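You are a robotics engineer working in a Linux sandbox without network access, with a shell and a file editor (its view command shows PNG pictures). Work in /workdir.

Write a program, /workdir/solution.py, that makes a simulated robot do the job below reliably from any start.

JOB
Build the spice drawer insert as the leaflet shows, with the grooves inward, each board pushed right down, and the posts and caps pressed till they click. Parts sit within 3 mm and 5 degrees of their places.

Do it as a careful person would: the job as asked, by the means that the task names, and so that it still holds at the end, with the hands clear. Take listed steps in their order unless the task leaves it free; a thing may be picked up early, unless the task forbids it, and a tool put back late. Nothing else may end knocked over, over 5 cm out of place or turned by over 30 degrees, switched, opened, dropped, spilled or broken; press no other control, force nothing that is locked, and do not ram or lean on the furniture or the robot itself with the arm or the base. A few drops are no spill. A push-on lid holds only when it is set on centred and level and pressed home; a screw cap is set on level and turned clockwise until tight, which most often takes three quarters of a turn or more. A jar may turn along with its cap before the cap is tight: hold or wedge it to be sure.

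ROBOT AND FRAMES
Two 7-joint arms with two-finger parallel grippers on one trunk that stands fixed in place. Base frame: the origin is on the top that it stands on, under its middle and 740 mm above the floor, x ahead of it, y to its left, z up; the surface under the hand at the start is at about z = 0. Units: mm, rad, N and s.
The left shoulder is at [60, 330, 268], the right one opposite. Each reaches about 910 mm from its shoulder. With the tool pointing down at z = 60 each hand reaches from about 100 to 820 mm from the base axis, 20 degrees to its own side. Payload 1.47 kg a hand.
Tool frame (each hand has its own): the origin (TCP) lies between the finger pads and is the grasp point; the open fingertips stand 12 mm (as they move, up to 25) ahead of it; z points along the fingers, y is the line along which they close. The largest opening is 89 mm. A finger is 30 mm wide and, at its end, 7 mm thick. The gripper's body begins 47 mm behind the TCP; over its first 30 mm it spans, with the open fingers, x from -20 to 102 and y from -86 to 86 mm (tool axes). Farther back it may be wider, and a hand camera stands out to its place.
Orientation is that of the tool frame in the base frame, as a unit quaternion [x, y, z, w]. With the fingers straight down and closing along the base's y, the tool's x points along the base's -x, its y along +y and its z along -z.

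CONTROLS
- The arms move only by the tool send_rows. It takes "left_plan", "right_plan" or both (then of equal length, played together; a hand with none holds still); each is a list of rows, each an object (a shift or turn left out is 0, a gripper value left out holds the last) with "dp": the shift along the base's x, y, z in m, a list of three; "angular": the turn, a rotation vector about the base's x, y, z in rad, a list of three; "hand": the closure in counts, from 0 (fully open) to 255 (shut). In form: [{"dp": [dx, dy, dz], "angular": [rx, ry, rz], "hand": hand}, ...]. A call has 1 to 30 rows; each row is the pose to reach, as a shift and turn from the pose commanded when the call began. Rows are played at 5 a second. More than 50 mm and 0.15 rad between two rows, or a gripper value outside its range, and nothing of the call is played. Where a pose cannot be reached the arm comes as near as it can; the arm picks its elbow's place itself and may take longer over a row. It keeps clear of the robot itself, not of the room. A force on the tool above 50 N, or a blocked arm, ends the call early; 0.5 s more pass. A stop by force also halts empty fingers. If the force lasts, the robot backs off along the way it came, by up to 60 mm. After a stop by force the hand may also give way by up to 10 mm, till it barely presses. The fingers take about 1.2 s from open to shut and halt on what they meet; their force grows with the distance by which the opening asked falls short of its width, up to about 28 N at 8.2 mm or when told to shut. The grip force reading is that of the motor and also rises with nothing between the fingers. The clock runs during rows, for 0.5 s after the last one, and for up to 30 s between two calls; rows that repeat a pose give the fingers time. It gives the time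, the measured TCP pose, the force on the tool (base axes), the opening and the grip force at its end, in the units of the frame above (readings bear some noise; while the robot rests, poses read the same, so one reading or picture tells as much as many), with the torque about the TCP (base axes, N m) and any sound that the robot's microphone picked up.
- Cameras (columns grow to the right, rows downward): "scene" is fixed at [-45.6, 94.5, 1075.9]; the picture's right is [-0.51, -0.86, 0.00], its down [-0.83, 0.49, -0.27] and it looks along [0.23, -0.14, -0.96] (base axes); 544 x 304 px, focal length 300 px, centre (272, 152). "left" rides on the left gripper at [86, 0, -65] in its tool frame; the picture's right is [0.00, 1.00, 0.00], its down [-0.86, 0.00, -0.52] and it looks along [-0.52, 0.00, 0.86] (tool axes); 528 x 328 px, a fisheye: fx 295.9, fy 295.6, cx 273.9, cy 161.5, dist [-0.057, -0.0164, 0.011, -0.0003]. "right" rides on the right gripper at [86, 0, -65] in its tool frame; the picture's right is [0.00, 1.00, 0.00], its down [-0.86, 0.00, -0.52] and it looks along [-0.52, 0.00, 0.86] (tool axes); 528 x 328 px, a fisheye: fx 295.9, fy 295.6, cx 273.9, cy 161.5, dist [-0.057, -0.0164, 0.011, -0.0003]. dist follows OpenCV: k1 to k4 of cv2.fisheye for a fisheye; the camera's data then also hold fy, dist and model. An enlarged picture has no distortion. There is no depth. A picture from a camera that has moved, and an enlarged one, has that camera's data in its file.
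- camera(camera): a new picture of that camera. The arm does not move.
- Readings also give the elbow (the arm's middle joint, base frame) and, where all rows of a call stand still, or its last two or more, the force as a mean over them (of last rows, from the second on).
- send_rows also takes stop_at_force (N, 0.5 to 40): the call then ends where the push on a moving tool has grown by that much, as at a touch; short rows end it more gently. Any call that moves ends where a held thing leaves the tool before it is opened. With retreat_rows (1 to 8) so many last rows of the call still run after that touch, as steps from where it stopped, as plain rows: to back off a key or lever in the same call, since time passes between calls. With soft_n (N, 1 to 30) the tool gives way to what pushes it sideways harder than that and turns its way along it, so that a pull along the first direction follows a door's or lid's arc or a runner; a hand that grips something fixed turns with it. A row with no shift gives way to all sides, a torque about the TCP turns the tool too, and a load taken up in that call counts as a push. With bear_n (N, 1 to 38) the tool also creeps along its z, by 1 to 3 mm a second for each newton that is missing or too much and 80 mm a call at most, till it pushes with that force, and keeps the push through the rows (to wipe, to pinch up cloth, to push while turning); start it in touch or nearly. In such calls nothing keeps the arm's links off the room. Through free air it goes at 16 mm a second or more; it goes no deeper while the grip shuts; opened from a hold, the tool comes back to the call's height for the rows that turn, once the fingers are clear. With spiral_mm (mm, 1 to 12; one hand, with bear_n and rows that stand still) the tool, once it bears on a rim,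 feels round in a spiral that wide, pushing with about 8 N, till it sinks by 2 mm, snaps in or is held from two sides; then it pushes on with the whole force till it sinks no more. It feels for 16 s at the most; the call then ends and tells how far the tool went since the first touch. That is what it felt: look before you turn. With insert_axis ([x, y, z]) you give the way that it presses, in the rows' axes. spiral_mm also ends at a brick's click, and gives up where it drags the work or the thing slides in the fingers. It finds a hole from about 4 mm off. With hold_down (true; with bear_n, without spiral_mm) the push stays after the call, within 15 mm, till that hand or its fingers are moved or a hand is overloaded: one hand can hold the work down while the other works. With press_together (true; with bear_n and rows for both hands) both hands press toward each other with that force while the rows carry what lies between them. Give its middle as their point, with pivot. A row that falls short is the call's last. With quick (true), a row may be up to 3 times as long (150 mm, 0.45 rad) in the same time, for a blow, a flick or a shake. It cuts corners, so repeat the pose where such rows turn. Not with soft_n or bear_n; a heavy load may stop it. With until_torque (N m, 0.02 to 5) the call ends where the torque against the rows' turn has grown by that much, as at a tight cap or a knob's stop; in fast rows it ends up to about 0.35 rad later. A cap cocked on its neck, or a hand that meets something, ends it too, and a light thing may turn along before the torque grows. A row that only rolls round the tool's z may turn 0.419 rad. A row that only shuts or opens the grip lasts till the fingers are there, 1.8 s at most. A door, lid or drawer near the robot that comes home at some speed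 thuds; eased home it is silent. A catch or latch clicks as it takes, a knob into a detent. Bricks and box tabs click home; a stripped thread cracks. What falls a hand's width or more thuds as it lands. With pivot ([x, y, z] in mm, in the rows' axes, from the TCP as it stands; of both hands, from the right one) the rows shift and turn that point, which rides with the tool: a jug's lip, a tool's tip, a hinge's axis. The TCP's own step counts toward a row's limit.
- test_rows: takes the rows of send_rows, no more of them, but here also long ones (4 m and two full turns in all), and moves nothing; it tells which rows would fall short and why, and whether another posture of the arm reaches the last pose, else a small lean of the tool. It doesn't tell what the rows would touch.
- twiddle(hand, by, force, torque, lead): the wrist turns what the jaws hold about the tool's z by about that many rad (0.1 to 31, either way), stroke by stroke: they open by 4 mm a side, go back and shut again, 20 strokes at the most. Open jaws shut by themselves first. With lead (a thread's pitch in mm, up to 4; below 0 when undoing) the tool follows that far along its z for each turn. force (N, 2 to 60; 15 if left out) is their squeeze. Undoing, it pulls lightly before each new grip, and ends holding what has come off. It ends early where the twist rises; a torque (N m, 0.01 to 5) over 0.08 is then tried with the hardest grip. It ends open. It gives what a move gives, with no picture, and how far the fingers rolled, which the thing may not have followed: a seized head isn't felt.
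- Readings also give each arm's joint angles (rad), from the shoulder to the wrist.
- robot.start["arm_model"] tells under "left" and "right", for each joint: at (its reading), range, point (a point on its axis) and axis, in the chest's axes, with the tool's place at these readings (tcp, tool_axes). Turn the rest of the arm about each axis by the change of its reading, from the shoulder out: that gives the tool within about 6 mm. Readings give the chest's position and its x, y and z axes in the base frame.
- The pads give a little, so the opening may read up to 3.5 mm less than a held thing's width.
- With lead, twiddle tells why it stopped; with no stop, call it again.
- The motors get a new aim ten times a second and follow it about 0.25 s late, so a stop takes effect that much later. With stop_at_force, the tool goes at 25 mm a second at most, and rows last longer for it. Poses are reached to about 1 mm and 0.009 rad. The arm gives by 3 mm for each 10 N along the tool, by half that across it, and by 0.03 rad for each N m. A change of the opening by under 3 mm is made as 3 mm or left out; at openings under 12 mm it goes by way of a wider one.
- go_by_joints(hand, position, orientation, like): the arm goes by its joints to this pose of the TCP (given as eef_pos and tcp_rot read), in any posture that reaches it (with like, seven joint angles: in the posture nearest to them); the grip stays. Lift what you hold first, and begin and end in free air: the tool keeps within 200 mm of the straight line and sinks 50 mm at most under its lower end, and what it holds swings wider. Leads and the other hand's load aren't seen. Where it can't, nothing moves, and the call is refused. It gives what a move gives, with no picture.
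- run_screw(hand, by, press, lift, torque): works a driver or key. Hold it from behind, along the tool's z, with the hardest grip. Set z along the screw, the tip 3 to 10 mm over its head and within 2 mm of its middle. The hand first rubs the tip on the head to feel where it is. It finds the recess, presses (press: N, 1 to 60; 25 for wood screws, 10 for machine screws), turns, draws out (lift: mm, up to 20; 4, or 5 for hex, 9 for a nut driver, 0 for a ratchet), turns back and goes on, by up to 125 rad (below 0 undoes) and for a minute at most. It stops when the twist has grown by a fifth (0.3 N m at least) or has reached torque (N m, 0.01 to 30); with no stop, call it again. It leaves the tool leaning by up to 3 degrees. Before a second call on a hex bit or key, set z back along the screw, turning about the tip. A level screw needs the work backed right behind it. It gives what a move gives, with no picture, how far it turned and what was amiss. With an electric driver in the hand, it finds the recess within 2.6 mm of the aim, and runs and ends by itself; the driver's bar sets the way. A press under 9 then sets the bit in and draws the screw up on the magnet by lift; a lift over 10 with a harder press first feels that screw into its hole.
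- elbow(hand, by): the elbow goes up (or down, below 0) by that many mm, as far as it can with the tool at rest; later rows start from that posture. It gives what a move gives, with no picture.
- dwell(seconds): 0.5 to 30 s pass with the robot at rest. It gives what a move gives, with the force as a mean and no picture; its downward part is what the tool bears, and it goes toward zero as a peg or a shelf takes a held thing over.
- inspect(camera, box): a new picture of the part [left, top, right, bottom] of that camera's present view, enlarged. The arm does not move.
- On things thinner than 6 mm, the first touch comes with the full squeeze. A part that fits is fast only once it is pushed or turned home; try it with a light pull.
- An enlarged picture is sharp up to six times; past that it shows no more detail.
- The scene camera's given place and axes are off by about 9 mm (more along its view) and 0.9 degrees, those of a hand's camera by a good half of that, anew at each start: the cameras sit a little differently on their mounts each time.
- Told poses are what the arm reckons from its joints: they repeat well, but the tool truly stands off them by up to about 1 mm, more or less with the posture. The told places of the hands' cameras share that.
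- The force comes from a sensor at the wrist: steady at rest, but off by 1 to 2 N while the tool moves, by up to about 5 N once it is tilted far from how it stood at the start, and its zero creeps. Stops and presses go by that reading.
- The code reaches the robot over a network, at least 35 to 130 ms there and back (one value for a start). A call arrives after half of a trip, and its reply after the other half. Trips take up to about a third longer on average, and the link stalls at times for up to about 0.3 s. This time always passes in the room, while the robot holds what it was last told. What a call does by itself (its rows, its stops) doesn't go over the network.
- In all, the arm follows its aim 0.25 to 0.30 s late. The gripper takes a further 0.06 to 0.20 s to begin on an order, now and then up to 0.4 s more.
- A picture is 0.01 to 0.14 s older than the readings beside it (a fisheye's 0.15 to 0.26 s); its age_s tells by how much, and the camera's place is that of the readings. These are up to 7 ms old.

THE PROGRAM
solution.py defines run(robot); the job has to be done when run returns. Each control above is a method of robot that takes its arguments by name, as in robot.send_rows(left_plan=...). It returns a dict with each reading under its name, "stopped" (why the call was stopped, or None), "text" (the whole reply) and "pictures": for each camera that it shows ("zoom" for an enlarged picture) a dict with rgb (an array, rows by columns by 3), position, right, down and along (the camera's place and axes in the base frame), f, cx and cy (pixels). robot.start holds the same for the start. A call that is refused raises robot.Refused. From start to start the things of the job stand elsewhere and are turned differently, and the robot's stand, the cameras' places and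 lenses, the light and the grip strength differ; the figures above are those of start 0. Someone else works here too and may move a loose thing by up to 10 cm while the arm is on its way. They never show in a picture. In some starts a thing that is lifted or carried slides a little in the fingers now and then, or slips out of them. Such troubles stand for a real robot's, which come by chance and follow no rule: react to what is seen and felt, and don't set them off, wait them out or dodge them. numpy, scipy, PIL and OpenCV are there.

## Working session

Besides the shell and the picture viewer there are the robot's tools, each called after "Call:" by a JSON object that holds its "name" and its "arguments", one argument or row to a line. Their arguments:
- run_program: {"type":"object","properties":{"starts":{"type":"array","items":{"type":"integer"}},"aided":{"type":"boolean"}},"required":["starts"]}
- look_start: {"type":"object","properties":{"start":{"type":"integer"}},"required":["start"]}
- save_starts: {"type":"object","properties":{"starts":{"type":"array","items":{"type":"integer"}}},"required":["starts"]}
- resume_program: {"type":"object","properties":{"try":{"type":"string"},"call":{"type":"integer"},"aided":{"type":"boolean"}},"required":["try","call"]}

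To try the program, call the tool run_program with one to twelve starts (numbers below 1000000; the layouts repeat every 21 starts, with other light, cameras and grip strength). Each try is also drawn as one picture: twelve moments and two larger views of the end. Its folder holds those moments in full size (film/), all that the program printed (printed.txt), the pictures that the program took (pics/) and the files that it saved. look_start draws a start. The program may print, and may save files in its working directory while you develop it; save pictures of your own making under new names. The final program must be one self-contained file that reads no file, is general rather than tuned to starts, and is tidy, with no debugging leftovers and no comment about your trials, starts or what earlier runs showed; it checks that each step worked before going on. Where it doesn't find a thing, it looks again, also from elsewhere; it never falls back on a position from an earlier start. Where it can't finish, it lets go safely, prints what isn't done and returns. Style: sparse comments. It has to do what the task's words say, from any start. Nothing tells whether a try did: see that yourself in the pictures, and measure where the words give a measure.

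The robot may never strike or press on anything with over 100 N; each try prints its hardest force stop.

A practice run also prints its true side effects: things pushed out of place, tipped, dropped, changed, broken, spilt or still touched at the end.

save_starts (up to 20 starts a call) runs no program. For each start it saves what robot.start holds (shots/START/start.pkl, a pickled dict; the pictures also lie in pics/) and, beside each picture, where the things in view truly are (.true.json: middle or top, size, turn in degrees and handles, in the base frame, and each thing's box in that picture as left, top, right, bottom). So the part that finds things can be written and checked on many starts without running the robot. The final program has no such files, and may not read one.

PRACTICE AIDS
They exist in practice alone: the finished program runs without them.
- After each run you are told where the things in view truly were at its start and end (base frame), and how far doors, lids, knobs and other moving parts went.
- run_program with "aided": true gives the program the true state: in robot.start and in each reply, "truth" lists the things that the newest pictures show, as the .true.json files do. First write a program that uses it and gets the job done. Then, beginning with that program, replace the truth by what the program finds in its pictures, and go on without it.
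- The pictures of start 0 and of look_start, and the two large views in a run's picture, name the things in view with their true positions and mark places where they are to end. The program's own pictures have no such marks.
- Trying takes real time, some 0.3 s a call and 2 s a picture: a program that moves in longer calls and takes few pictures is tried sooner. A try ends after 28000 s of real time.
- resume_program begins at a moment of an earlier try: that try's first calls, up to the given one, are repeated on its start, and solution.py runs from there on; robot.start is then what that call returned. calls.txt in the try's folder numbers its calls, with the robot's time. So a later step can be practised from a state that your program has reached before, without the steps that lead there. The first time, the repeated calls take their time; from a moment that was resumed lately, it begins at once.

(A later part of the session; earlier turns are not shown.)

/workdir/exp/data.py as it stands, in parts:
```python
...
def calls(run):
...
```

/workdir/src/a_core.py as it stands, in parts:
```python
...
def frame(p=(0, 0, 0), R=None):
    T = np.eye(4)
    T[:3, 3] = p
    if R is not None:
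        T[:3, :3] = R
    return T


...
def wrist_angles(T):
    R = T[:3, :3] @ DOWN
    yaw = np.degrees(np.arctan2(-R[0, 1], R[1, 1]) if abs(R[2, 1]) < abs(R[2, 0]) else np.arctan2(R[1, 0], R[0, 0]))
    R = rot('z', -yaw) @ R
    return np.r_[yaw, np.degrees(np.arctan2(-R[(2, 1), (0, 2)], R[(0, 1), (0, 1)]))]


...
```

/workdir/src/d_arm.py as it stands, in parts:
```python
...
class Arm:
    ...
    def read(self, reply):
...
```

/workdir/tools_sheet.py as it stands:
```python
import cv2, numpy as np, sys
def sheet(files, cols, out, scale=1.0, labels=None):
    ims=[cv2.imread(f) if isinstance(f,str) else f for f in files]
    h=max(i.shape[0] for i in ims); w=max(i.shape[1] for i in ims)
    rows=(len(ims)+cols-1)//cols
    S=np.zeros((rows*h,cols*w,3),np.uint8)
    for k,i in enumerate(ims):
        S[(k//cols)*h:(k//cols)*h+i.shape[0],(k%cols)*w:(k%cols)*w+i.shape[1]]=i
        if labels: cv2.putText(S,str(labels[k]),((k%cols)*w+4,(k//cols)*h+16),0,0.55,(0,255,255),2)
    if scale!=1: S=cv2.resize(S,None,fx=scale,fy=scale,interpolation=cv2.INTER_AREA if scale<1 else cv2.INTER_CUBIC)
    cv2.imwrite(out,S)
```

```bash
cd /workdir && cat lg.sh ar.sh rs.sh exp/devwrap.py exp/x_late.py sub.py; ls runs | tail -20
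```

```text
#!/bin/bash
# lg.sh run [grep -v pattern]   (run may be a glob)
for d in /workdir/runs/$1/; do echo "== $(basename $d)"; grep -E '^[0-9]+ [0-9]+s' $d/log.txt | grep -vE "${2:-XXXX}" | grep -v 'as far as the arm can: row 1$' | sed -E 's/array//g; s/ +/ /g' | cut -c1-200; done
#!/bin/bash
# ar.sh run pattern before after [count]: log lines around a pattern
./lg.sh $1 "${6:-XXXX}" | grep -m${5:-1} -B$3 -A$4 -E "$2" | sed -E 's/^([0-9]+) [0-9]+s /\1 /; s/\(\(/(/; s/\)\)/)/' | cut -c1-130
#!/bin/bash
# rs.sh extra.py|- run:call ... : build a solution that resumes at those checkpoints
cd /workdir; x=$1; shift; [ $x = - ] && x=; python exp/mkres.py $@ && ./mk.sh $x tmp/resume.py


# ---- dev wrapper
import pickle as _pk, time as _tm
np.set_printoptions(precision=2, suppress=True, linewidth=220, legacy='1.25')
class _Rec:
    def __init__(s, robot):
        s._r=robot; s.start=robot.start; s.Refused=robot.Refused; s._f=open('calls.pkl','wb'); s._n=0; s._t=0
        s._log=open('log.txt','w'); s._d=open('data.pkl','wb'); s._truth=None
        _pk.dump(('start',{},s._pack(robot.start)),s._f)
    def _pack(s,r):
        r=dict(r); r['pictures']={k:dict(p,rgb=cv2.imencode('.png',p['rgb'])[1]) for k,p in (r.get('pictures') or {}).items()}
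        return r
    def __getattr__(s,name):
        fn=getattr(s._r,name)
        def call(**kw):
            s._n+=1
            try: r=fn(**kw)
            except s.Refused as e:
                _pk.dump((name,kw,str(e)),s._f); s._f.flush(); log('refused',name,e); raise
            s._t=r.get('t',s._t); s._truth=r.get('truth') or s._truth
            if r.get('stopped') and 'as much as was asked' not in r['stopped']: log('STOP',r['stopped'])
            for l in r['text'].split('\n'):
                if name!='test_rows' and ('heard' in l or 'leant' in l or 'out of reach' in l): log('   ',l)
            _pk.dump((name,kw,s._pack(r)),s._f); s._f.flush()
            return r
        return call
def log(*a,data=None):
    print(REC._n,'%.0fs'%REC._t,*a,file=REC._log,flush=True)
    if data is not None: _pk.dump((REC._n,a[0],data,{k:(c.mount.copy(),c.table) for k,c in _CAMS.items()}),REC._d); REC._d.flush()
_CAMS={}
_init=Arm.__init__
def _arm_init(self,robot,name): _init(self,robot,name); _CAMS[name]=self.camera
Arm.__init__=_arm_init
_run=run
def run(robot):
    global REC
    REC=_Rec(robot); t=_tm.time(); c=_tm.process_time()
    try: _run(REC)
    finally: log('real %.0f s, cpu %.0f s'%(_tm.time()-t,_tm.process_time()-c))
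import base64 as _b64, zlib as _zl
_KINDS=[STANDING,LYING,CAP,*BOARDS]
def _things(l): return [(-1-BOARDS.index(t.kind.board),t.pose@t.kind.body[0][0]@inv(t.kind.board.body[0][0])) if isinstance(t.kind,Fallen) else (_KINDS.index(t.kind),t.pose) for t in l]
def _thing(k,T): return astray(BOARDS[-1-k],T) if k<0 else Thing(_KINDS[k],T)
def _state(job):
    return dict(n=REC._n,settled=job.settled,base=job.base,ground=job.ground,loose=_things(job.loose),fitted=_things(job.fitted),
        arms=[dict(camera=dict(a.camera.__dict__),**{k:getattr(a,k) for k in ('offset','looks','aim','parked','pose','shoulder')}) for a in job.arms])
_step=Job.step
def _ck(self,*a):
    if not any(x.load for x in self.arms) and len(self.fitted)<len(STEPS):
        open('ck_%d.txt'%REC._n,'wb').write(_b64.b64encode(_zl.compress(_pk.dumps(_state(self)))))
    if len(self.fitted)<len(STEPS): log('STEP',len(self.fitted),STEPS[len(self.fitted)][0].name)
    return _step(self,*a)
Job.step=_ck
if 'RESUME' in globals():
    def _prep(self):
        s=_pk.loads(_zl.decompress(_b64.b64decode(RESUME[min(RESUME,key=lambda t:abs(t-REC.start.get('t',0)))]))); REC._n=s['n']
        self.base,self.ground=s['base'],s['ground']; self.settled=s.get('settled',s['base'])
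        self.loose=[_thing(k,T) for k,T in s['loose']]; self.fitted=[Thing(_KINDS[k],T) for k,T in s['fitted']]
        for a,d in zip(self.arms,s['arms']): a.camera.__dict__.update(d.pop('camera')); a.__dict__.update(d)
        _pk.dump(('skip',s['n'],None),REC._f)
    _build=Job.build
    def _b(self): _prep(self); self.ready=True; _build(self)
    Job.build=_b
    _init2=Arm.__init__
    def _arm_init2(self,robot,name):
        robot.start.setdefault('arm_model',{k:{'point':[[0,0,0]]} for k in ('left','right')}); robot.start.setdefault('chest position',[0,0,0])
        _init2(self,robot,name)
    Arm.__init__=_arm_init2
_look=Arm.look
def _look2(arm):
    v=_look(arm); tr=REC._truth
    if arm.load and tr:
        T=v.tool@arm.load.pose; k=arm.load.kind; c=apply(T@k.body[0][0],(0,0,0))
        t=min(tr,key=lambda t:norm(np.array(t['centre'])-c)); d=np.array(t['centre'])-c
        if norm(d)<40: log('held',k.name,np.round(d@v.tool[:3,:3]).astype(int),'yaw',round(wrap(t['yaw']-yaw_of(T),90)),'tilt',t['tilt'])
    return v
Arm.look=_look2


# ---- harness: let go of parts over their seats
LATE={'p':0.08,'left':5}
def _letgo(arm,where):
    if arm.load and LATE['left']>0 and RNG2.random()<LATE['p']:
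        LATE['left']-=1; name=arm.load.kind.name; arm.load=None
        arm.open_to(min(arm.width+12,88)); log('DROPPED',name,where,arm.pose[:3,3])
        raise Lost(f'a {name} was let go')
def _wrap(name,only=lambda arm: True):
    f=getattr(Job,name)
    def g(job,arm,*a):
        if arm.load and only(arm): _letgo(arm,name)
        return f(job,arm,*a)
    setattr(Job,name,g)
_wrap('sink'); _wrap('slide'); _wrap('rub'); _wrap('align',lambda arm: isinstance(arm.load.kind,Small))
_init5=Job.__init__
def _init6(job,robot):
    global RNG2
    _init5(job,robot)
    RNG2=np.random.default_rng(int(abs(job.left.pose[0,3]*1000+job.right.pose[1,3]*10)))
Job.__init__=_init6
def sub(f,a,b,n=1):
    f='/workdir/src/'+f; s=open(f).read(); assert s.count(a)==n,(f,a,s.count(a)); open(f,'w').write(s.replace(a,b))
def block(f,a,b,new):
    f='/workdir/src/'+f; s=open(f).read(); assert s.count(a)==1,(f,a,s.count(a)); i=s.index(a); j=s.index(b,i) if b else len(s); open(f,'w').write(s[:i]+new+s[j:])
A,B,C,D,E,F='a_core.py b_see.py c_parts.py d_arm.py e_room.py f_job.py'.split()
041_start22
041_start23
041_start24
041_start25
041_start27
041_start29
041_start33
042_start29
043_start25
043_start26
043_start27
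043_start28
043_start30
043_start31
043_start32
043_start34
043_start35
043_start36
043_start37
043_start38
```

```bash
cd /workdir && sed -n 228,242p runs/043_start25/calls.txt | cut -c1-400; ./lg.sh runs/043_start25 | cut -c1-220 | head -120
```

```text
228 276.6 s send_rows
229 281.1 s send_rows
230 282.2 s dwell
231 282.3 s camera
232 282.4 s inspect
233 282.6 s test_rows
234 283.5 s send_rows
235 284.8 s send_rows
236 287.2 s send_rows
237 290.5 s send_rows
238 291.5 s send_rows
239 293.6 s send_rows
240 293.8 s test_rows
241 297.5 s send_rows
242 300.9 s send_rows
== 043_start25grep: /workdir/runs/runs/043_start25//log.txt: No such file or directory
```

```bash
cd /workdir && ./lg.sh 043_start25 'align|lower|press|track|held|in hand' | cut -c1-170 | head -70; cat tmp/show.py tmp/e1.py; cat exp/data.py
```

```text
== 043_start25
55 67s cal left 4 [ 290.8 -166.52 11.59] 85.02 1.0 [-1.88 -4.38 8.76 3.57 -0.6 4.5 ]
81 96s cal right 6 [ 290.32 -166.19 10.88] 84.94 1.0 [ 9.85 -2.4 -0.16 -3.02 -3.17 -1.27]
81 96s loose [('capC', 4), ('long dividerB', 2), ('long sideB', 2), ('postL', 4), ('short dividerB', 3), ('short sideB', 2)]
81 96s STEP 0 post
81 96s slide 129 148 (([24., 0., 0.]), ([0., 0., 0.]))
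91 123s base [-3.39 3.33 0. ] 1.1 [1.0, 1.0]
91 123s slid (([-3.39, 3.33, 0. ]), ([0. , 0. , 0.02])) 150
95 128s plan left post 0 [0.5 2.1 0.1] [309. 268.] [-80. -30. -0.] [116. 60. -0.]
101 135s examine post 1 (([-1.2 , 1.03, 0. ]), -2.1)
108 144s grip post 22 22.1 [-0.14 -0.08 0.11] [-0.3 0.4 0.6]
126 174s plan right post 0 [0. 0.5 0. ] [ 311. -163.] [-154. -0. -0.] [-94. -0. -0.]
131 179s examine post 1 (([ 0.33, -0.12, 0.33]), -0.5)
136 186s grip post 22 22.1 [ 0.35 -0.22 -0.16] [0. 0.3 0. ]
151 203s rub 1.2 2.7 [ 0.5 0.1 -0.5]
158 209s heard: snap
162 214s STEP 1 post
164 214s plan right post 0 [2. 3. 0.1] [403. 235.] [-110. 45. 0.] [-124. -45. 0.]
169 220s examine post 1 (([-1.08, 1.87, 0. ]), 1.1)
174 226s grip post 22 22.1 [ 0.51 -0.38 -0.51] [-0.4 -0.4 -1. ]
183 237s plan right post 0 [1.2 0.7 1.1] [ 315. -166.] [146. -15. 0.] [176. -15. -0.]
188 242s examine post 1 (([0.41, 0.27, 0.04]), -0.5)
193 249s grip post 22 22.1 [ 0.05 0.47 -0.08] [ 0.3 0.4 -0.2]
208 263s heard: snap
211 267s STEP 2 post
226 271s plan left post 24 [ 7.8 5.2 20. ] [ 20. 157.] [180. 15. 0.] [86. 15. 0.]
232 282s examine post 1 (([0.1 , 1.68, 0. ]), 1.7)
237 290s STOP stopped in row 1 (left hand): the force on the tool passed its limit at 50 N (the readings are from after the stop); the commanded pose is now the measured 
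237 290s SETBACK stopped in row 1 (left hand): the force on the tool passed its limit at 50 N (the readings are from after the stop); the commanded pose is now the measur
239 294s STEP 2 post
247 303s plan left post 1 [ 5.7 4.1 20. ] [155. 269.] [-100. 50. 0.] [116. 50. -0.]
251 314s left hand out of reach, approached as far as the arm can: row 15 (row 15: the arm would meet the robot's body; short by 8.0 mm and 0.0 rad)
258 324s SETBACK there is no clear way
260 326s STEP 2 post
269 328s plan left post 7 [11.1 5.9 20. ] [159. 276.] [-10. 55. -0.] [116. 55. 0.]
274 335s examine post 1 (([-0.14, 0.97, 0. ]), -2.7)
279 343s grip post 75 74.8 [ 0.12 -0.14 0.39] [-0.1 -0.4 -0.1]
292 371s plan left post 0 [1.5 1. 0.9] [ 300. -170.] [ 26. -22. -0.] [146. 68. 0.]
297 377s examine post 1 (([0.88, 0.42, 0. ]), -0.3)
304 386s grip post 22 22.1 [-0.48 -0.43 -0.13] [0.1 0.1 0.1]
315 410s left hand out of reach, approached as far as the arm can: row 12 (row 12: joint 6, 7 at its end (1 is at the shoulder); short by 6.0 mm and 0.017 rad)
320 411s left hand out of reach, approached as far as the arm can: row 1 (row 1: joint 6, 7 at its end (1 is at the shoulder); short by 9.0 mm and 0.0 rad)
325 418s plan right post 0 [0. 0.6 0. ] [ 305. -249.] [146. -0. -0.] [176. -0. -0.]
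330 423s examine post 1 (([-1.54, 0.48, -0.37]), -0.3)
335 430s grip post 22 22.1 [-0.37 0.36 -0.76] [ 0.1 -0.1 -0.1]
352 446s heard: snap
357 451s STEP 3 post
357 451s SETBACK no post can be taken
391 492s base [0.05 0.22 0. ] 0.0 [1.0, 1.0, 1.0]
391 492s missing {'post': 1} [ 391.9 -305.82]
412 528s skipped view [ 271.52 -314.59 214.89] 0
412 528s missing {'post': 1} [ 311.43 -164.61]
412 528s skipped view [ 189.57 -103.42 203.67] inf
428 550s skipped view [ 210.59 -230.94 214.89] 0
428 550s missing {'post': 1} (340, -470)
447 576s skipped view [ 226.21 -545.13 203.67] 0
447 576s skipped view [ 232.04 -416.02 214.89] 0
447 576s missing {'post': 1} (360, 130)
456 584s right hand out of reach, approached as far as the arm can: row 3 (row 3: joint 6, 7 at its end (1 is at the shoulder); short by 8.0 mm and 0.0 rad)
475 608s skipped view [237.77 69.56 203.67] inf
475 608s skipped view [259.57 196.95 214.89] 0
475 608s missing {'post': 1} (230, 250)
493 633s skipped view [118.03 172.18 203.67] inf
493 633s skipped view [120.79 301.39 214.89] 0
493 633s loose [('capC', 4), ('long dividerB', 2), ('long sideB', 2), ('short dividerB', 3), ('short sideB', 2)]
493 633s STEP 3 post
493 633s SETBACK no post can be taken
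526 678s base [ 0.26 -0.01 0. ] 0.0 [1.0, 1.0, 1.0]
526 678s missing {'post': 1} [266.67 275.96]
544 707s skipped view [170.84 178.96 203.67] inf
exec(open('/workdir/exp/data.py').read())
# show.py run n n n ... : pictures at or before these calls
cs=calls(glob.glob('runs/'+sys.argv[1])[0]); ims=[]
for n in map(int,sys.argv[2:]):
    while cs[n][0] not in ('camera','inspect'): n-=1
    p=list(cs[n][2]['pictures'].values())[0]; im=cv2.imdecode(p['rgb'],1)[...,::-1].copy()
    im=cv2.resize(im,(round(im.shape[1]*328/im.shape[0]),328)); cv2.putText(im,str(n),(5,15),0,0.5,(0,255,255),1); ims.append(im)
rows=[[]]
for im in ims:
    if sum(i.shape[1] for i in rows[-1])+im.shape[1]>1600: rows.append([])
    rows[-1].append(im)
W=max(sum(i.shape[1] for i in r) for r in rows)
cv2.imwrite('tmp/s.png',np.vstack([np.hstack(r+[np.zeros((328,W-sum(i.shape[1] for i in r),3),np.uint8)]) for r in rows]))
exec(open('/workdir/exp/data.py').read())
cs=calls(glob.glob('runs/'+sys.argv[1])[0])
for n in map(int,sys.argv[2:]):
    while not (isinstance(cs[n][2],dict) and cs[n][2].get('truth')): n-=1
    print(n)
    for t in cs[n][2]['truth']: print('  ',{k:v for k,v in t.items() if k!='box'})
import sys,glob,pickle,time,os
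sys.path.insert(0,'/workdir')
for _f in sorted(glob.glob('/workdir/src/*.py')): exec(compile(open(_f).read(),_f,'exec'))
from tools_sheet import sheet
np.set_printoptions(precision=2, suppress=True, linewidth=220)
def calls(run):
    f=open(run+'/calls.pkl','rb'); out=[]
    while True:
        try: c=pickle.load(f)
        except Exception: return out
        if c[0]=='skip': out+=[out[0]]*c[1]; continue
        if isinstance(c[2],dict):
            if 'left_grip_width' in c[2]: last=c[2]
            else: c[2].update({k:v for k,v in last.items() if k.startswith(('left_','right_'))})
        out.append(c)
def pic(p): return dict(p,rgb=cv2.imdecode(p['rgb'],1))
def view_of(c,cams):
    n,kw,r=c; cam=kw['camera']; p=r['pictures'].get('zoom') or r['pictures'][cam]
    v=View(pic(p),cams[cam],r[cam+'_grip_width']); v.name=cam; v.truth=r.get('truth'); return v
TAGS='Rcal0 Rcal1 Rcal2 Rcal3 Rcal4 Rlong Rshort Rcap0 Rcap1 Lpost0 Lpost1 Lcal0 Lcal1 Lcal2'.split()
def survey(i):
    cs=calls(f'/workdir/runs/01{2 if i<10 else 3}_start{i}'); out={}; k=-1; cams={'left':Camera(),'right':Camera()}
    for c in cs:
        if c[0]=='camera': k+=1; out[TAGS[k]]=view_of(c,cams); out[TAGS[k]].zooms=[]
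        if c[0]=='inspect': out[TAGS[k]].zooms.append(view_of(c,cams))
    return out
def truth(V,name):
    out={}
    for v in V.values():
        for t in v.truth:
            if t['name']==name: out[tuple(t['centre'])]=t
    return list(out.values())
def ortho(v,x0,x1,y0,y1,res,z=0,image=None):
    X,Y=np.meshgrid(np.arange(x1,x0,-res),np.arange(y1,y0,-res),indexing='ij')
    P=np.stack([X,Y,0*X+z],-1); uv=v.px(P)
    return v.sample(v.rgb if image is None else image,uv),v.inside(uv)&~hidden(v.eye,P,v.blockers,2),P
def bgr(im): return np.ascontiguousarray(np.clip(im,0,255).astype(np.uint8)[...,::-1])
def draw(v,outline,T,scale=1,im=None,col=(0,0,255)):
    if im is None: im=cv2.resize(bgr(v.rgb),None,fx=scale,fy=scale,interpolation=cv2.INTER_CUBIC)
    for u in v.px(apply(T,outline.P)):
        if np.abs(u).max()<3000: cv2.circle(im,tuple(np.round(((u+.5)*scale-.5)*16).astype(int)),12,col,-1,cv2.LINE_AA,4)
    return im
def rectified(v,T,w,h,res,tick=1,gain=1.0):
    """picture on plane z=0 of frame T; x right, y up"""
    X,Y=np.meshgrid(np.arange(-w,w,res)+res/2,np.arange(h,-h,-res)-res/2)
    P=apply(T,np.stack([X,Y,0*X],-1)); im=bgr(v.sample(v.rgb,v.px(P))*gain)
    H,W=im.shape[:2]
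    for k in range(-int(w),int(w)+1,tick):
        x=int(round((k+w)/res)); cv2.line(im,(x,H-1),(x,H-(14 if k%5==0 else 6)),(0,255,255) if k else (0,0,255),1)
    for k in range(-int(h),int(h)+1,tick):
        y=int(round((h-k)/res)); cv2.line(im,(0,y),(14 if k%5==0 else 6,y),(0,255,255) if k else (0,0,255),1)
    return im
def profile(v,T,a,b,half=0.5,kind='bright',res=0.05):
    a,b=np.array(a,float),np.array(b,float); L=norm(b-a); u=(b-a)/L; n=np.cross(u,(0,0,1))
    s=np.arange(0,L,res); P=a+s[:,None,None]*u+np.linspace(-half,half,9)[:,None]*n
    y=v.sample(v[kind],v.px(apply(T,P))).mean(1); d=gaussian_filter1d(y,3,order=1)/res
    pk=[k for k in range(1,len(s)-1) if abs(d[k])>=abs(d[k-1]) and abs(d[k])>abs(d[k+1]) and abs(d[k])>0.15*np.abs(d).max()]
    return [(round(float((a+s[k]*u)@u),2),round(float(d[k]),2)) for k in pk]
def log(*a,**k): pass
def records(run):
    f=open(run+'/data.pkl','rb'); out=[]
    while True:
        try: out.append(pickle.load(f))
        except Exception: return out
def view_at(cs,n,mounts):
    while cs[n][0] not in ('camera','inspect'): n-=1
    cams={}
    for k,(m,t) in mounts.items(): cams[k]=Camera(); cams[k].mount=m; cams[k].table=t
    return view_of(cs[n],cams)
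KINDS={'Standing':STANDING,'Lying':LYING,'Cap':CAP}
```

```bash
cd /workdir && cat > tmp/q1.py <<'E'
exec(open('/workdir/exp/data.py').read())
cs=calls(glob.glob('runs/'+sys.argv[1])[0])
for n in range(int(sys.argv[2]),int(sys.argv[3])+1):
    c=cs[n]
    if c[0] in('test_rows',): continue
    r=c[2]
    if not isinstance(r,dict): print(n,c[0],r); continue
    for a in ('left','right'):
        if a+'_plan' in c[1] or c[1].get('hand')==a or c[1].get('camera')==a:
            p=c[1].get(a+'_plan')
            T=frame(r[a+'_eef_pos'],Rotation.from_quat(r[a+'_tcp_rot']).as_matrix())
            print(n,c[0],a,len(p) if p else '',p[-1].get('hand','') if p else '',{k:v for k,v in c[1].items() if 'plan' not in k and k not in('camera','hand','box','like','orientation')},r[a+'_eef_pos'],np.round(wrist_angles(T)),'F',r[a+'_ft_force'],'T',r[a+'_wrist_torque'],'w',r[a+'_grip_width'],(r.get('stopped') or '')[:70],[l for l in r['text'].split('\n') if 'heard' in l])
E
python tmp/q1.py 043_start25 228 241; python tmp/e1.py 043_start25 231 | grep -i post; python tmp/show.py 043_start25 231 232
```

```text
228 send_rows left 15 0 {} [304.8, 202.2, 189.8] [160.   9.   0.] F [0.2, -0.1, 0.0] T [0.03, 0.02, 0.01] w 88.8  []
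229 send_rows left 14 0 {} [19.5, 156.3, 91.2] [-180.   15.    0.] F [0.4, 0.2, 0.3] T [-0.01, 0.07, 0.0] w 88.8  []
231 camera left   {} [19.5, 156.2, 91.3] [180.  15.   0.] F [0.2, 0.0, 0.3] T [0.01, 0.04, 0.01] w 88.8  []
232 inspect left   {} [19.5, 156.2, 91.3] [180.  15.   0.] F [0.2, 0.0, 0.3] T [0.01, 0.04, 0.01] w 88.8  []
234 send_rows left 1 5 {} [19.5, 156.2, 91.3] [180.  15.   0.] F [0.2, -0.1, 0.4] T [0.03, 0.05, 0.01] w 88.8  []
235 send_rows left 1  {} [19.5, 158.4, 63.3] [-178.   15.    0.] F [0.0, -0.1, 0.0] T [0.02, 0.01, 0.01] w 88.8  []
236 send_rows left 9  {'stop_at_force': 6} [19.9, 158.9, 21.3] [-178.   15.    0.] F [0.1, -0.2, 0.1] T [0.05, 0.03, 0.02] w 88.8  []
237 send_rows left 1 255 {} [17.4, 156.8, 27.5] [-179.   14.   -0.] F [0.3, 0.0, 0.3] T [0.0, 0.05, 0.0] w 0.0 stopped in row 1 (left hand): the force on the tool passed its limit a []
238 send_rows left 1 225 {} [17.0, 156.1, 28.3] [-179.   14.   -0.] F [0.4, -0.7, 1.7] T [-0.03, 0.04, 0.02] w 11.2  []
239 send_rows left 7  {} [17.5, 156.3, 118.1] [-179.   14.   -0.] F [0.3, -0.1, -0.1] T [0.02, 0.04, 0.0] w 10.8  []
241 send_rows left 15  {} [321.7, 223.0, 207.3] [160.   8.  -0.] F [-0.1, -0.4, 0.0] T [0.06, -0.01, 0.01] w 10.8  []
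   {'name': 'corner post', 'centre': [18.0, 159.0, 11.0], 'size': [22.0, 22.0, 75.0], 'yaw': 77.0, 'tilt': 90, 'foot_top_z': [0.0, 22.0]}
   {'name': 'post cap', 'centre': [77.0, -614.0, 8.0], 'size': [27.0, 27.0, 15.0], 'yaw': 42.0, 'tilt': 0, 'foot_top_z': [0.0, 15.0]}
   {'name': 'corner post', 'centre': [156.0, 278.0, 11.0], 'size': [22.0, 22.0, 75.0], 'yaw': -117.0, 'tilt': 90, 'foot_top_z': [0.0, 22.0]}
   {'name': 'post cap', 'centre': [157.0, -612.0, 8.0], 'size': [27.0, 27.0, 15.0], 'yaw': -8.0, 'tilt': 0, 'foot_top_z': [0.0, 15.0]}
   {'name': 'corner post', 'centre': [226.0, -24.0, 39.0], 'size': [22.0, 22.0, 75.0], 'yaw': 176.0, 'tilt': 0, 'foot_top_z': [1.0, 76.0]}
   {'name': 'post cap', 'centre': [298.0, -697.0, 8.0], 'size': [27.0, 27.0, 15.0], 'yaw': 79.0, 'tilt': 0, 'foot_top_z': [0.0, 15.0]}
```

View /workdir/tmp/s.png

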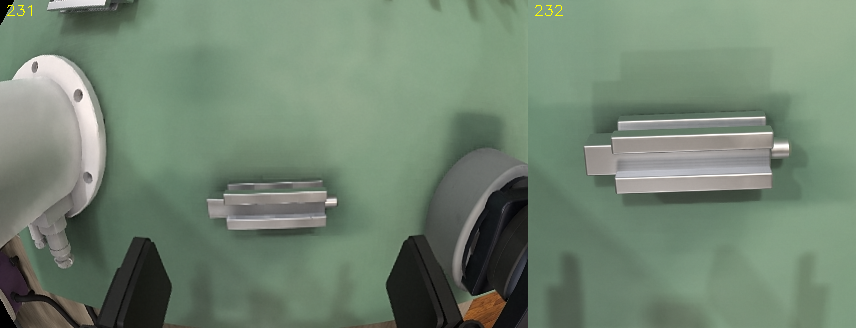

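```bash
cd /workdir && ls runs/043_start25 runs/043_start25/film; cat runs/043_start25/printed.txt | head -30; python - <<'E'
exec(open('/workdir/exp/data.py').read())
cs=calls('runs/043_start25')
seen={}
for n,c in enumerate(cs):
    if n>236 and isinstance(c[2],dict) and c[2].get('truth'):
        for t in c[2]['truth']:
            if t['name']=='corner post': seen.setdefault(tuple(np.round(np.array(t['centre'])/5)*5),n)
print(seen)
print(cs[237][2]['text'])
E
```

```text
runs/043_start25:
calls.pkl
calls.txt
ck_1044.txt
ck_1181.txt
ck_1315.txt
ck_1447.txt
ck_1587.txt
ck_162.txt
ck_211.txt
ck_239.txt
ck_260.txt
ck_357.txt
ck_493.txt
ck_627.txt
ck_765.txt
ck_81.txt
ck_912.txt
data.pkl
film
film.png
log.txt
pics
printed.txt
solution.py

runs/043_start25/film:
00_0s.png
01_50s.png
02_111s.png
03_203s.png
04_314s.png
05_491s.png
06_713s.png
07_886s.png
08_1099s.png
09_1430s.png
10_1762s.png
11_2105s.png
setback: stopped in row 1 (left hand): the force on the tool passed its limit at 50 N (the readings are from after the stop); the commanded pose is now the measured one
setback: there is no clear way
setback: no post can be taken
setback: no post can be taken
setback: no post can be taken
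setback: no post can be taken
setback: no post can be taken
setback: no post can be taken
setback: no post can be taken
setback: no post can be taken
setback: no post can be taken
setback: no post can be taken
gave up: no post can be taken
not fitted: 1 x post, 2 x long side, 2 x short side, 2 x long divider, 3 x short divider, 4 x cap
{(np.float64(-75.0), np.float64(135.0), np.float64(10.0)): 237, (np.float64(155.0), np.float64(280.0), np.float64(10.0)): 237, (np.float64(225.0), np.float64(-25.0), np.float64(40.0)): 237, (np.float64(155.0), np.float64(280.0), np.float64(40.0)): 280, (np.float64(310.0), np.float64(-165.0), np.float64(65.0)): 283, (np.float64(310.0), np.float64(-165.0), np.float64(25.0)): 285, (np.float64(310.0), np.float64(-165.0), np.float64(55.0)): 305, (np.float64(295.0), np.float64(-210.0), np.float64(70.0)): 308, (np.float64(305.0), np.float64(-250.0), np.float64(95.0)): 309, (np.float64(305.0), np.float64(-250.0), np.float64(50.0)): 310, (np.float64(305.0), np.float64(-250.0), np.float64(80.0)): 336, (np.float64(400.0), np.float64(-305.0), np.float64(95.0)): 339, (np.float64(400.0), np.float64(-305.0), np.float64(55.0)): 343, (np.float64(400.0), np.float64(-305.0), np.float64(40.0)): 346, (np.float64(395.0), np.float64(-305.0), np.float64(40.0)): 352, (np.float64(205.0), np.float64(-295.0), np.float64(40.0)): 379}
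t: 290.5
left_eef_pos: [17.4, 156.8, 27.5]
left_tcp_rot: [0.992, 0.012, 0.124, -0.003]
left_ft_force: [0.3, 0.0, 0.3]
left_mean force: [0.22, 2.73, 15.09]
left_wrist_torque: [0.0, 0.05, 0.0]
left_grip_width: 0.0
left_grip_force: 17.8
left_joint angles: [2.107, -0.49, -0.18, 3.157, -0.534, 0.644, 2.435]
left_elbow: [114.9, 404.9, 551.0]
right_eef_pos: [290.6, -510.7, 329.4]
right_tcp_rot: [0.907, 0.422, -0.001, 0.002]
right_ft_force: [0.2, 0.1, -0.1]
right_mean force: [0.17, 0.17, -0.04]
right_wrist_torque: [-0.02, 0.02, -0.01]
right_grip_width: 32.4
right_grip_force: 0.1
right_joint angles: [0.384, -0.901, -0.642, 2.278, -0.496, 1.644, -0.963]
right_elbow: [-117.1, -435.0, 482.9]
left joints allow a turn about the tool's z of: [5.934, -0.698]
chest position: [0.0, -0.0, 267.9]
chest axes: [[1.0, 0.0, 0.0], [0.0, 1.0, 0.0], [0.0, 0.0, 1.0]]
stops so far: 1, the hardest at 50 N
stopped in row 1 (left hand): the force on the tool passed its limit at 50 N (the readings are from after the stop); the commanded pose is now the measured one
```

```bash
cd /workdir && python - <<'E'
exec(open('/workdir/exp/data.py').read())
cs=calls('runs/043_start25')
for n in range(226,240):
    c=cs[n]
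    if isinstance(c[2],dict) and c[2].get('truth'):
        print(n,c[0],list((c[2].get('pictures') or {}).keys()),[(t['centre'],t['yaw'],t['tilt']) for t in c[2]['truth'] if t['name']=='corner post' and t['centre'][0]<100])
E
```

```text
226 test_rows [] [([18.0, 159.0, 11.0], 77.0, 90)]
227 test_rows [] [([18.0, 159.0, 11.0], 77.0, 90)]
228 send_rows [] [([18.0, 159.0, 11.0], 77.0, 90)]
229 send_rows [] [([18.0, 159.0, 11.0], 77.0, 90)]
230 dwell [] [([18.0, 159.0, 11.0], 77.0, 90)]
231 camera ['left'] [([18.0, 159.0, 11.0], 77.0, 90)]
232 inspect ['zoom'] [([18.0, 159.0, 11.0], 77.0, 90)]
233 test_rows [] [([18.0, 159.0, 11.0], 77.0, 90)]
234 send_rows [] [([18.0, 159.0, 11.0], 77.0, 90)]
235 send_rows [] [([-36.0, 146.0, 11.0], 172.0, 90)]
236 send_rows [] [([-77.0, 136.0, 11.0], 80.0, 90)]
237 send_rows [] [([-77.0, 136.0, 11.0], 80.0, 90)]
238 send_rows [] [([-77.0, 136.0, 11.0], 80.0, 90)]
239 send_rows [] [([-77.0, 136.0, 11.0], 80.0, 90)]
```

```bash
cd /workdir && cat src/b_see.py; ls shots | head -30; python - <<'E'
import json,glob,numpy as np
P={}
for d in sorted(glob.glob('shots/*')):
    seen={}
    for f in glob.glob(d+'/pics/*.true.json'):
        j=json.load(open(f))
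        for t in (j if isinstance(j,list) else j.get('things',[])):
            seen[(t['name'],tuple(t.get('centre',t.get('top',[0,0,0]))))]=t
    for (n,c) in seen: P.setdefault(n,[]).append(c)
for n,c in P.items():
    c=np.array(c); print(n,len(c),c.min(0),c.max(0))
E
```

```text
# ---------------------------------------------------------------- pictures

class Camera:
    """What is learnt about a hand camera: how it sits on its mount and how it shows the table's colour."""

    def __init__(self):
        self.mount = np.zeros(6)
        self.table = None


class View:
    """A hand camera's picture, with the tool pose that it was taken from."""

    def __init__(self, pic, camera, width):
        self.rgb = np.asarray(pic['rgb'], np.float32)
        u, _, v = np.linalg.svd(np.array([pic['right'], pic['down'], pic['along']], float).T)
        self.told = frame(pic['position'], u @ v)
        self.tool = self.told @ inv(LENS)
        self.dist = pic.get('dist') if pic.get('model') == 'fisheye' else None
        self.f = np.array([pic['f'], pic.get('fy') or pic['f']], float)
        self.c = np.array([pic['cx'], pic['cy']], float) - (0.0 if self.dist is None else 0.45)
        self.size = np.array(self.rgb.shape[1::-1])
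        self.blockers = posed(self.tool, finger_boxes(width))
        self.camera, self.maps, self.smalls = camera, {}, None
        if camera.table is None:
            camera.table = self.table_colour()

    @property
    def cam(self):
        return self.told @ twist(self.camera.mount)

    @property
    def eye(self):
        return self.cam[:3, 3]

    @property
    def area(self):
        """The part of the table that lies near enough to show well."""
        x, y, _ = self.eye
        return max(x - 260, TABLE[0]), min(x + 260, TABLE[1]), max(y - 240, TABLE[2]), min(y + 240, TABLE[3])

    def without(self, load):
        """The view less what the load, if any, takes up of it."""
        view = copy.copy(self)
        view.blockers = self.blockers + (load.boxes(self.tool) if load else [])
        return view

    def px(self, P, cam=None):
        cam = self.cam if cam is None else cam
        q = (np.asarray(P, float) - cam[:3, 3]) @ cam[:3, :3]
        if self.dist is None:
            return self.c + self.f * q[..., :2] / np.maximum(q[..., 2:], 1e-3)
        r = np.maximum(np.hypot(q[..., 0], q[..., 1]), 1e-9)
        a = np.minimum(np.arctan2(r, q[..., 2]), 1.5)
        k, a2 = self.dist, a * a
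        a = a * (1 + a2 * (k[0] + a2 * (k[1] + a2 * (k[2] + a2 * k[3]))))
        return self.c + self.f * q[..., :2] * (a / r)[..., None]

    def inside(self, uv, margin=1.0):
        ok = ((uv >= margin) & (uv <= self.size - 1 - margin)).all(-1)
        return ok if self.dist is None else ok & (norm(uv - self.c) < 285 - margin)

    def shows(self, P, margin=1.0, grow=2.0):
        P = np.asarray(P, float)
        return self.inside(self.px(P), margin) & ~hidden(self.eye, P, self.blockers, grow)

    def sample(self, image, uv):
        shape = uv.shape[:-1]
        uv = uv.reshape(-1, 2).astype(np.float32)
        n = len(uv)
        uv = np.concatenate([uv, np.zeros((1024 - n % 1024, 2), np.float32)]).reshape(-1, 1024, 2)
        out = cv2.remap(image, uv, None, cv2.INTER_LINEAR, borderMode=cv2.BORDER_REPLICATE)
        return out.reshape((-1,) + image.shape[2:])[:n].reshape(shape + image.shape[2:])

    def mean(self, kind, P):
        """The mean of a map over those of the points that show."""
        P = np.asarray(P, float).reshape(-1, 3)
        P = P[self.shows(P)]
        return float(self.sample(self[kind], self.px(P)).mean()) if len(P) else np.nan

    def table_colour(self):
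        P = grid((0, 600, -700, 380), 8.0, 0.0)
        c = np.log(self.sample(cv2.blur(self.rgb, (3, 3)), self.px(P))[self.shows(P)] + 2)
        c = c[c[:, 1] > np.percentile(c[:, 1], 25)]
        red = c[:, 0] - c[:, 1]
        return np.exp(np.median(c[np.abs(red - np.percentile(red, 15)) < 0.06], 0)).astype(np.float32)

    def __getitem__(self, kind):
        """A map of the picture, with the colours taken relative to the table's."""
        if not self.maps:
            rel = (self.rgb + 2) / self.camera.table
            r, g, b = np.log(cv2.GaussianBlur(rel, (0, 0), 0.7 if self.dist is not None else 1.5)).transpose(2, 0, 1)
            wood, grey = ramp(r - b, 0.14, 0.32), ramp((r + b) / 2 - g, 0.05, 0.14)
            table = (1 - wood) * (1 - grey)
            level = np.median(g[table > 0.8]) if (table > 0.8).mean() > 0.05 else 0.0
            dark, redness = ramp(level - g, 0.35, 0.7), r - g - 0.2 * (g - level)
            r, g, b = (rel / np.exp(level)).transpose(2, 0, 1)
            self.maps = dict(wood=wood, table=table, metal=grey * (1 - wood) * (1 - dark), black=grey * (1 - wood) * dark,
                             bright=0.55 * r + 0.35 * g + 0.1 * b, timber=r - 0.75 * b, steel=3 * (b - 0.85 * g),
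                             shade=-(r + g + b) / 3, pale=wood * (1 - dark), redness=redness, colour=np.dstack([r, g, b]))
        return np.ascontiguousarray(self.maps[kind], np.float32)


def ramp(x, lo, hi):
    return np.clip((x - lo) / (hi - lo), 0, 1)


def grid(area, res, z):
    x, y = np.meshgrid(np.arange(area[0], area[1], res), np.arange(area[2], area[3], res))
    return np.stack([x, y, np.full_like(x, z)], -1)


def around(T, r):
    return T[0, 3] - r, T[0, 3] + r, T[1, 3] - r, T[1, 3] + r


def rect(a, b, x=0.0, y=0.0):
    return np.array([(x - a, y - b), (x + a, y - b), (x + a, y + b), (x - a, y + b)], float)


def disc(r, n=24):
    a = np.arange(n) * 2 * np.pi / n
    return r * np.c_[np.cos(a), np.sin(a)]


def stencil(polygons, yaw, res, half):
    size = 2 * half + 1
    fine = np.zeros((4 * size, 4 * size), np.uint8)
    for p in polygons:
        uv = 4 * (p @ rot('z', yaw)[:2, :2].T / res + half) + 1.5
        cv2.fillPoly(fine, [np.round(16 * uv).astype(np.int32)], 255, shift=4)
    return cv2.resize(fine, (size, size), interpolation=cv2.INTER_AREA).astype(np.float32) / 255


def match(image, seen, P, cores, rims, yaws, apart, count=1):
    """Places on a level grid where the image is high within all cores and low in all rims, as (score, pose)."""
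    res = P[0, 1, 0] - P[0, 0, 0]
    half = int(max(norm(p).max() for p in cores + rims) / res) + 1
    seen = seen.astype(np.float32)
    best, turn = np.full(seen.shape, -1.0), np.zeros(seen.shape)

    def mean(kernel, unseen):
        weight = cv2.filter2D(seen, -1, kernel / kernel.sum(), borderType=cv2.BORDER_CONSTANT)
        total = cv2.filter2D(image * seen, -1, kernel / kernel.sum(), borderType=cv2.BORDER_CONSTANT)
        return np.where(weight > 0.5, total / np.maximum(weight, 0.5), unseen)

    for yaw in yaws:
        outside = 1 - stencil(cores, yaw, res, half)
        score = (np.min([mean(stencil([p], yaw, res, half), -9) for p in cores], 0)
                 - np.max([mean(stencil([p], yaw, res, half) * outside, 9) for p in rims], 0))
        turn, best = np.where(score > best, yaw, turn), np.maximum(score, best)
    found = []
    for _ in range(count):
        k = np.unravel_index(best.argmax(), best.shape)
        if best[k] > 0:
            found.append((float(best[k]), flat(P[k][0], P[k][1], turn[k], P[k][2])))
        best[norm(P[..., :2] - P[k][:2]) < apart] = -1
    return found


def scan(view, kind, area, res, z, *args):
    """Matches on a level plane in one of the view's maps, with the grey feet of the arms' columns blanked out."""
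    P = grid(area, res, z)
    x, y, _ = np.moveaxis(view.eye + (P - view.eye) * (view.eye[2] - 8) / (view.eye[2] - z), -1, 0)
    clear = np.hypot(x - COLUMN[0], np.abs(y) - COLUMN[1]) > 66
    return match(view.sample(view[kind], view.px(P)) * clear, view.shows(P), P, *args)


class Outline:
    """Points on a thing's edges, with the edge's direction and the side on which the picture is higher."""

    def __init__(self, kind):
        self.kind = kind
        self.P, self.along, self.high = np.zeros((3, 0, 3))

    def line(self, a, b, high, step, trim=0.0):
        a, b = np.array(a, float), np.array(b, float)
        length = norm(b - a)
        n = max(1, round((length - 2 * trim) / step))
        t = trim + (np.arange(n) + 0.5) * (length - 2 * trim) / n
        along = np.tile((b - a) / length, (n, 1))
        self.P = np.r_[self.P, a + t[:, None] * along]
        self.along, self.high = np.r_[self.along, along], np.r_[self.high, np.tile(high, (n, 1))]
        return self

    def loop(self, polygon, z, step, sign=1, trim=0.0, skip=()):
        """The edges of a level, anticlockwise polygon; the picture is higher inside it if the sign is positive."""
        for k, (a, b) in enumerate(zip(polygon, np.roll(polygon, -1, 0))):
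            if k not in skip:
                self.line((*a, z), (*b, z), sign * np.array([a[1] - b[1], b[0] - a[0], 0]) / norm(b - a), step, trim)
        return self

    def join(self, other, T):
        self.P, R = np.r_[self.P, apply(T, other.P)], T[:3, :3].T
        self.along, self.high = np.r_[self.along, other.along @ R], np.r_[self.high, other.high @ R]


def silhouette(kind, corners, eye):
    """The outline of a convex body as seen from the eye; the picture is higher inside it."""
    middle = corners.mean(0)
    axes = np.linalg.svd((middle - eye)[None])[2]
    q = (corners - eye) @ axes.T
    rim = corners[cv2.convexHull((q[:, 1:] / q[:, :1]).astype(np.float32), returnPoints=False)[:, 0]]
    outline = Outline(kind)
    for a, b in zip(rim, np.roll(rim, -1, 0)):
        n = np.cross(b - a, a - eye)
        outline.line(a, b, n * np.sign(n @ (middle - a)) / norm(n), 1.5)
    return outline


def find_edges(view, outline, T, reach, blockers=()):
    """Looks for each edge point within reach (mm) of its expected place.

    Gives the points tried, which of them were found, where in the picture, the normals there and pixels per mm.
    """
    P = apply(T, outline.P)
    uv = view.px(P)
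    tried = np.flatnonzero(view.shows(P, 4, 1.0) & ~hidden(view.eye, P, blockers, 0.8))
    P, uv = P[tried], uv[tried]
    t = view.px(P + 0.1 * outline.along[tried] @ T[:3, :3].T) - uv
    t /= norm(t)[:, None] + 1e-9
    n = np.c_[-t[:, 1], t[:, 0]]
    scale = ((view.px(P + 0.1 * outline.high[tried] @ T[:3, :3].T) - uv) * n).sum(1) / 0.1
    n, scale = n * np.sign(scale)[:, None], np.abs(scale)
    radius = np.clip(reach * scale, 1.5, 45)
    s = np.arange(-radius.max(initial=2) - 4, radius.max(initial=2) + 4, 0.5)
    xy = uv[:, None, None] + s[:, None, None] * n[:, None, None] + np.arange(-2.0, 3)[:, None] * t[:, None, None]
    slope = 2 * gaussian_filter1d(view.sample(view[outline.kind], xy).mean(2), 2 if view.dist is not None else 3, 1, order=1)
    slope = norm(slope) if outline.kind == 'colour' else slope
    peak = (slope >= np.roll(slope, 1, 1)) & (slope >= np.roll(slope, -1, 1)) & (np.abs(s) <= radius[:, None])
    k = (peak * np.sqrt(np.maximum(slope, 0)) * (1 - 0.5 * (s / radius[:, None]) ** 2)).argmax(1).clip(1, len(s) - 2)
    i = np.arange(len(k))
    a, b, c = slope[i, k - 1], slope[i, k], slope[i, k + 1]
    at = uv + n * (s[k] + 0.25 * np.clip((a - c) / np.minimum(a - 2 * b + c, -1e-9), -1, 1))[:, None]
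    return tried, peak[i, k] & (b > 0.012) & view.inside(at, 2), at, n, scale


def fit(views, outline, T, free, reaches, blockers=(), camera=None):
    """Moves a thing (and the mount of a camera, if given) until its edges meet those in the pictures.

    The free motions are indices into its own shift and turn. Gives the pose and the share of edge points that agree.
    """
    free, share = list(free), 0.0
    for reach in reaches:
        seen = [(view, *find_edges(view, outline, T, reach, blockers)) for view in views]
        if sum(ok.sum() for _, _, ok, *_ in seen) < 8:
            return T, 0.0

        def placed(x):
            v = np.zeros(6)
            v[free] = x[:len(free)]
            return T @ twist(v)

        def misses(x):
            out, Q = [], apply(placed(x), outline.P)
            for view, tried, ok, at, n, scale in seen:
                cam = view.told @ twist(x[-6:]) if camera else view.cam
                miss = ((view.px(Q[tried[ok]], cam) - at[ok]) * n[ok]).sum(1)
                out.append(miss / np.maximum(0.25 * reach * scale[ok], 0.4))
            return np.concatenate(out)

        x = np.r_[np.zeros(len(free)), camera.mount if camera else []]
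        prior = np.r_[np.where(np.array(free) < 3, 0.5 / reach, 0.007), MOUNT_PRIOR if camera else []] ** 2
        miss = misses(x)
        J = np.stack([(misses(x + step) - miss) / 0.01 for step in 0.01 * np.eye(len(x))], 1)
        for k in range(8):
            Jw = J / (1 + (miss / max(1, 4 - k)) ** 2)[:, None]
            x = x - np.linalg.solve(Jw.T @ J + np.diag(prior), Jw.T @ miss + prior * x)
            miss = misses(x)
        T = placed(x)
        if camera:
            camera.mount = x[-6:]
        share = (np.abs(miss) < 2).sum() / sum(len(tried) for _, tried, *_ in seen)
    return T, share


0
1
10
11
12
13
14
15
16
17
18
19
2
21
22
23
24
25
26
27
28
29
3
30
31
32
33
34
35
36
insert base 40 [ 244. -201.    6.] [ 375. -166.    6.]
long side 80 [310.  20.  28.] [360.  55.  28.]
short side 80 [ 275. -415.   28.] [ 325. -380.   28.]
long divider 80 [310.  90.  25.] [360. 125.  25.]
short divider 120 [ 275. -520.   25.] [ 325. -450.   25.]
corner post 125 [ 7. 54. 11.] [560. 335.  39.]
post cap 115 [  -6. -718.    8.] [ 533. -461.    8.]
```

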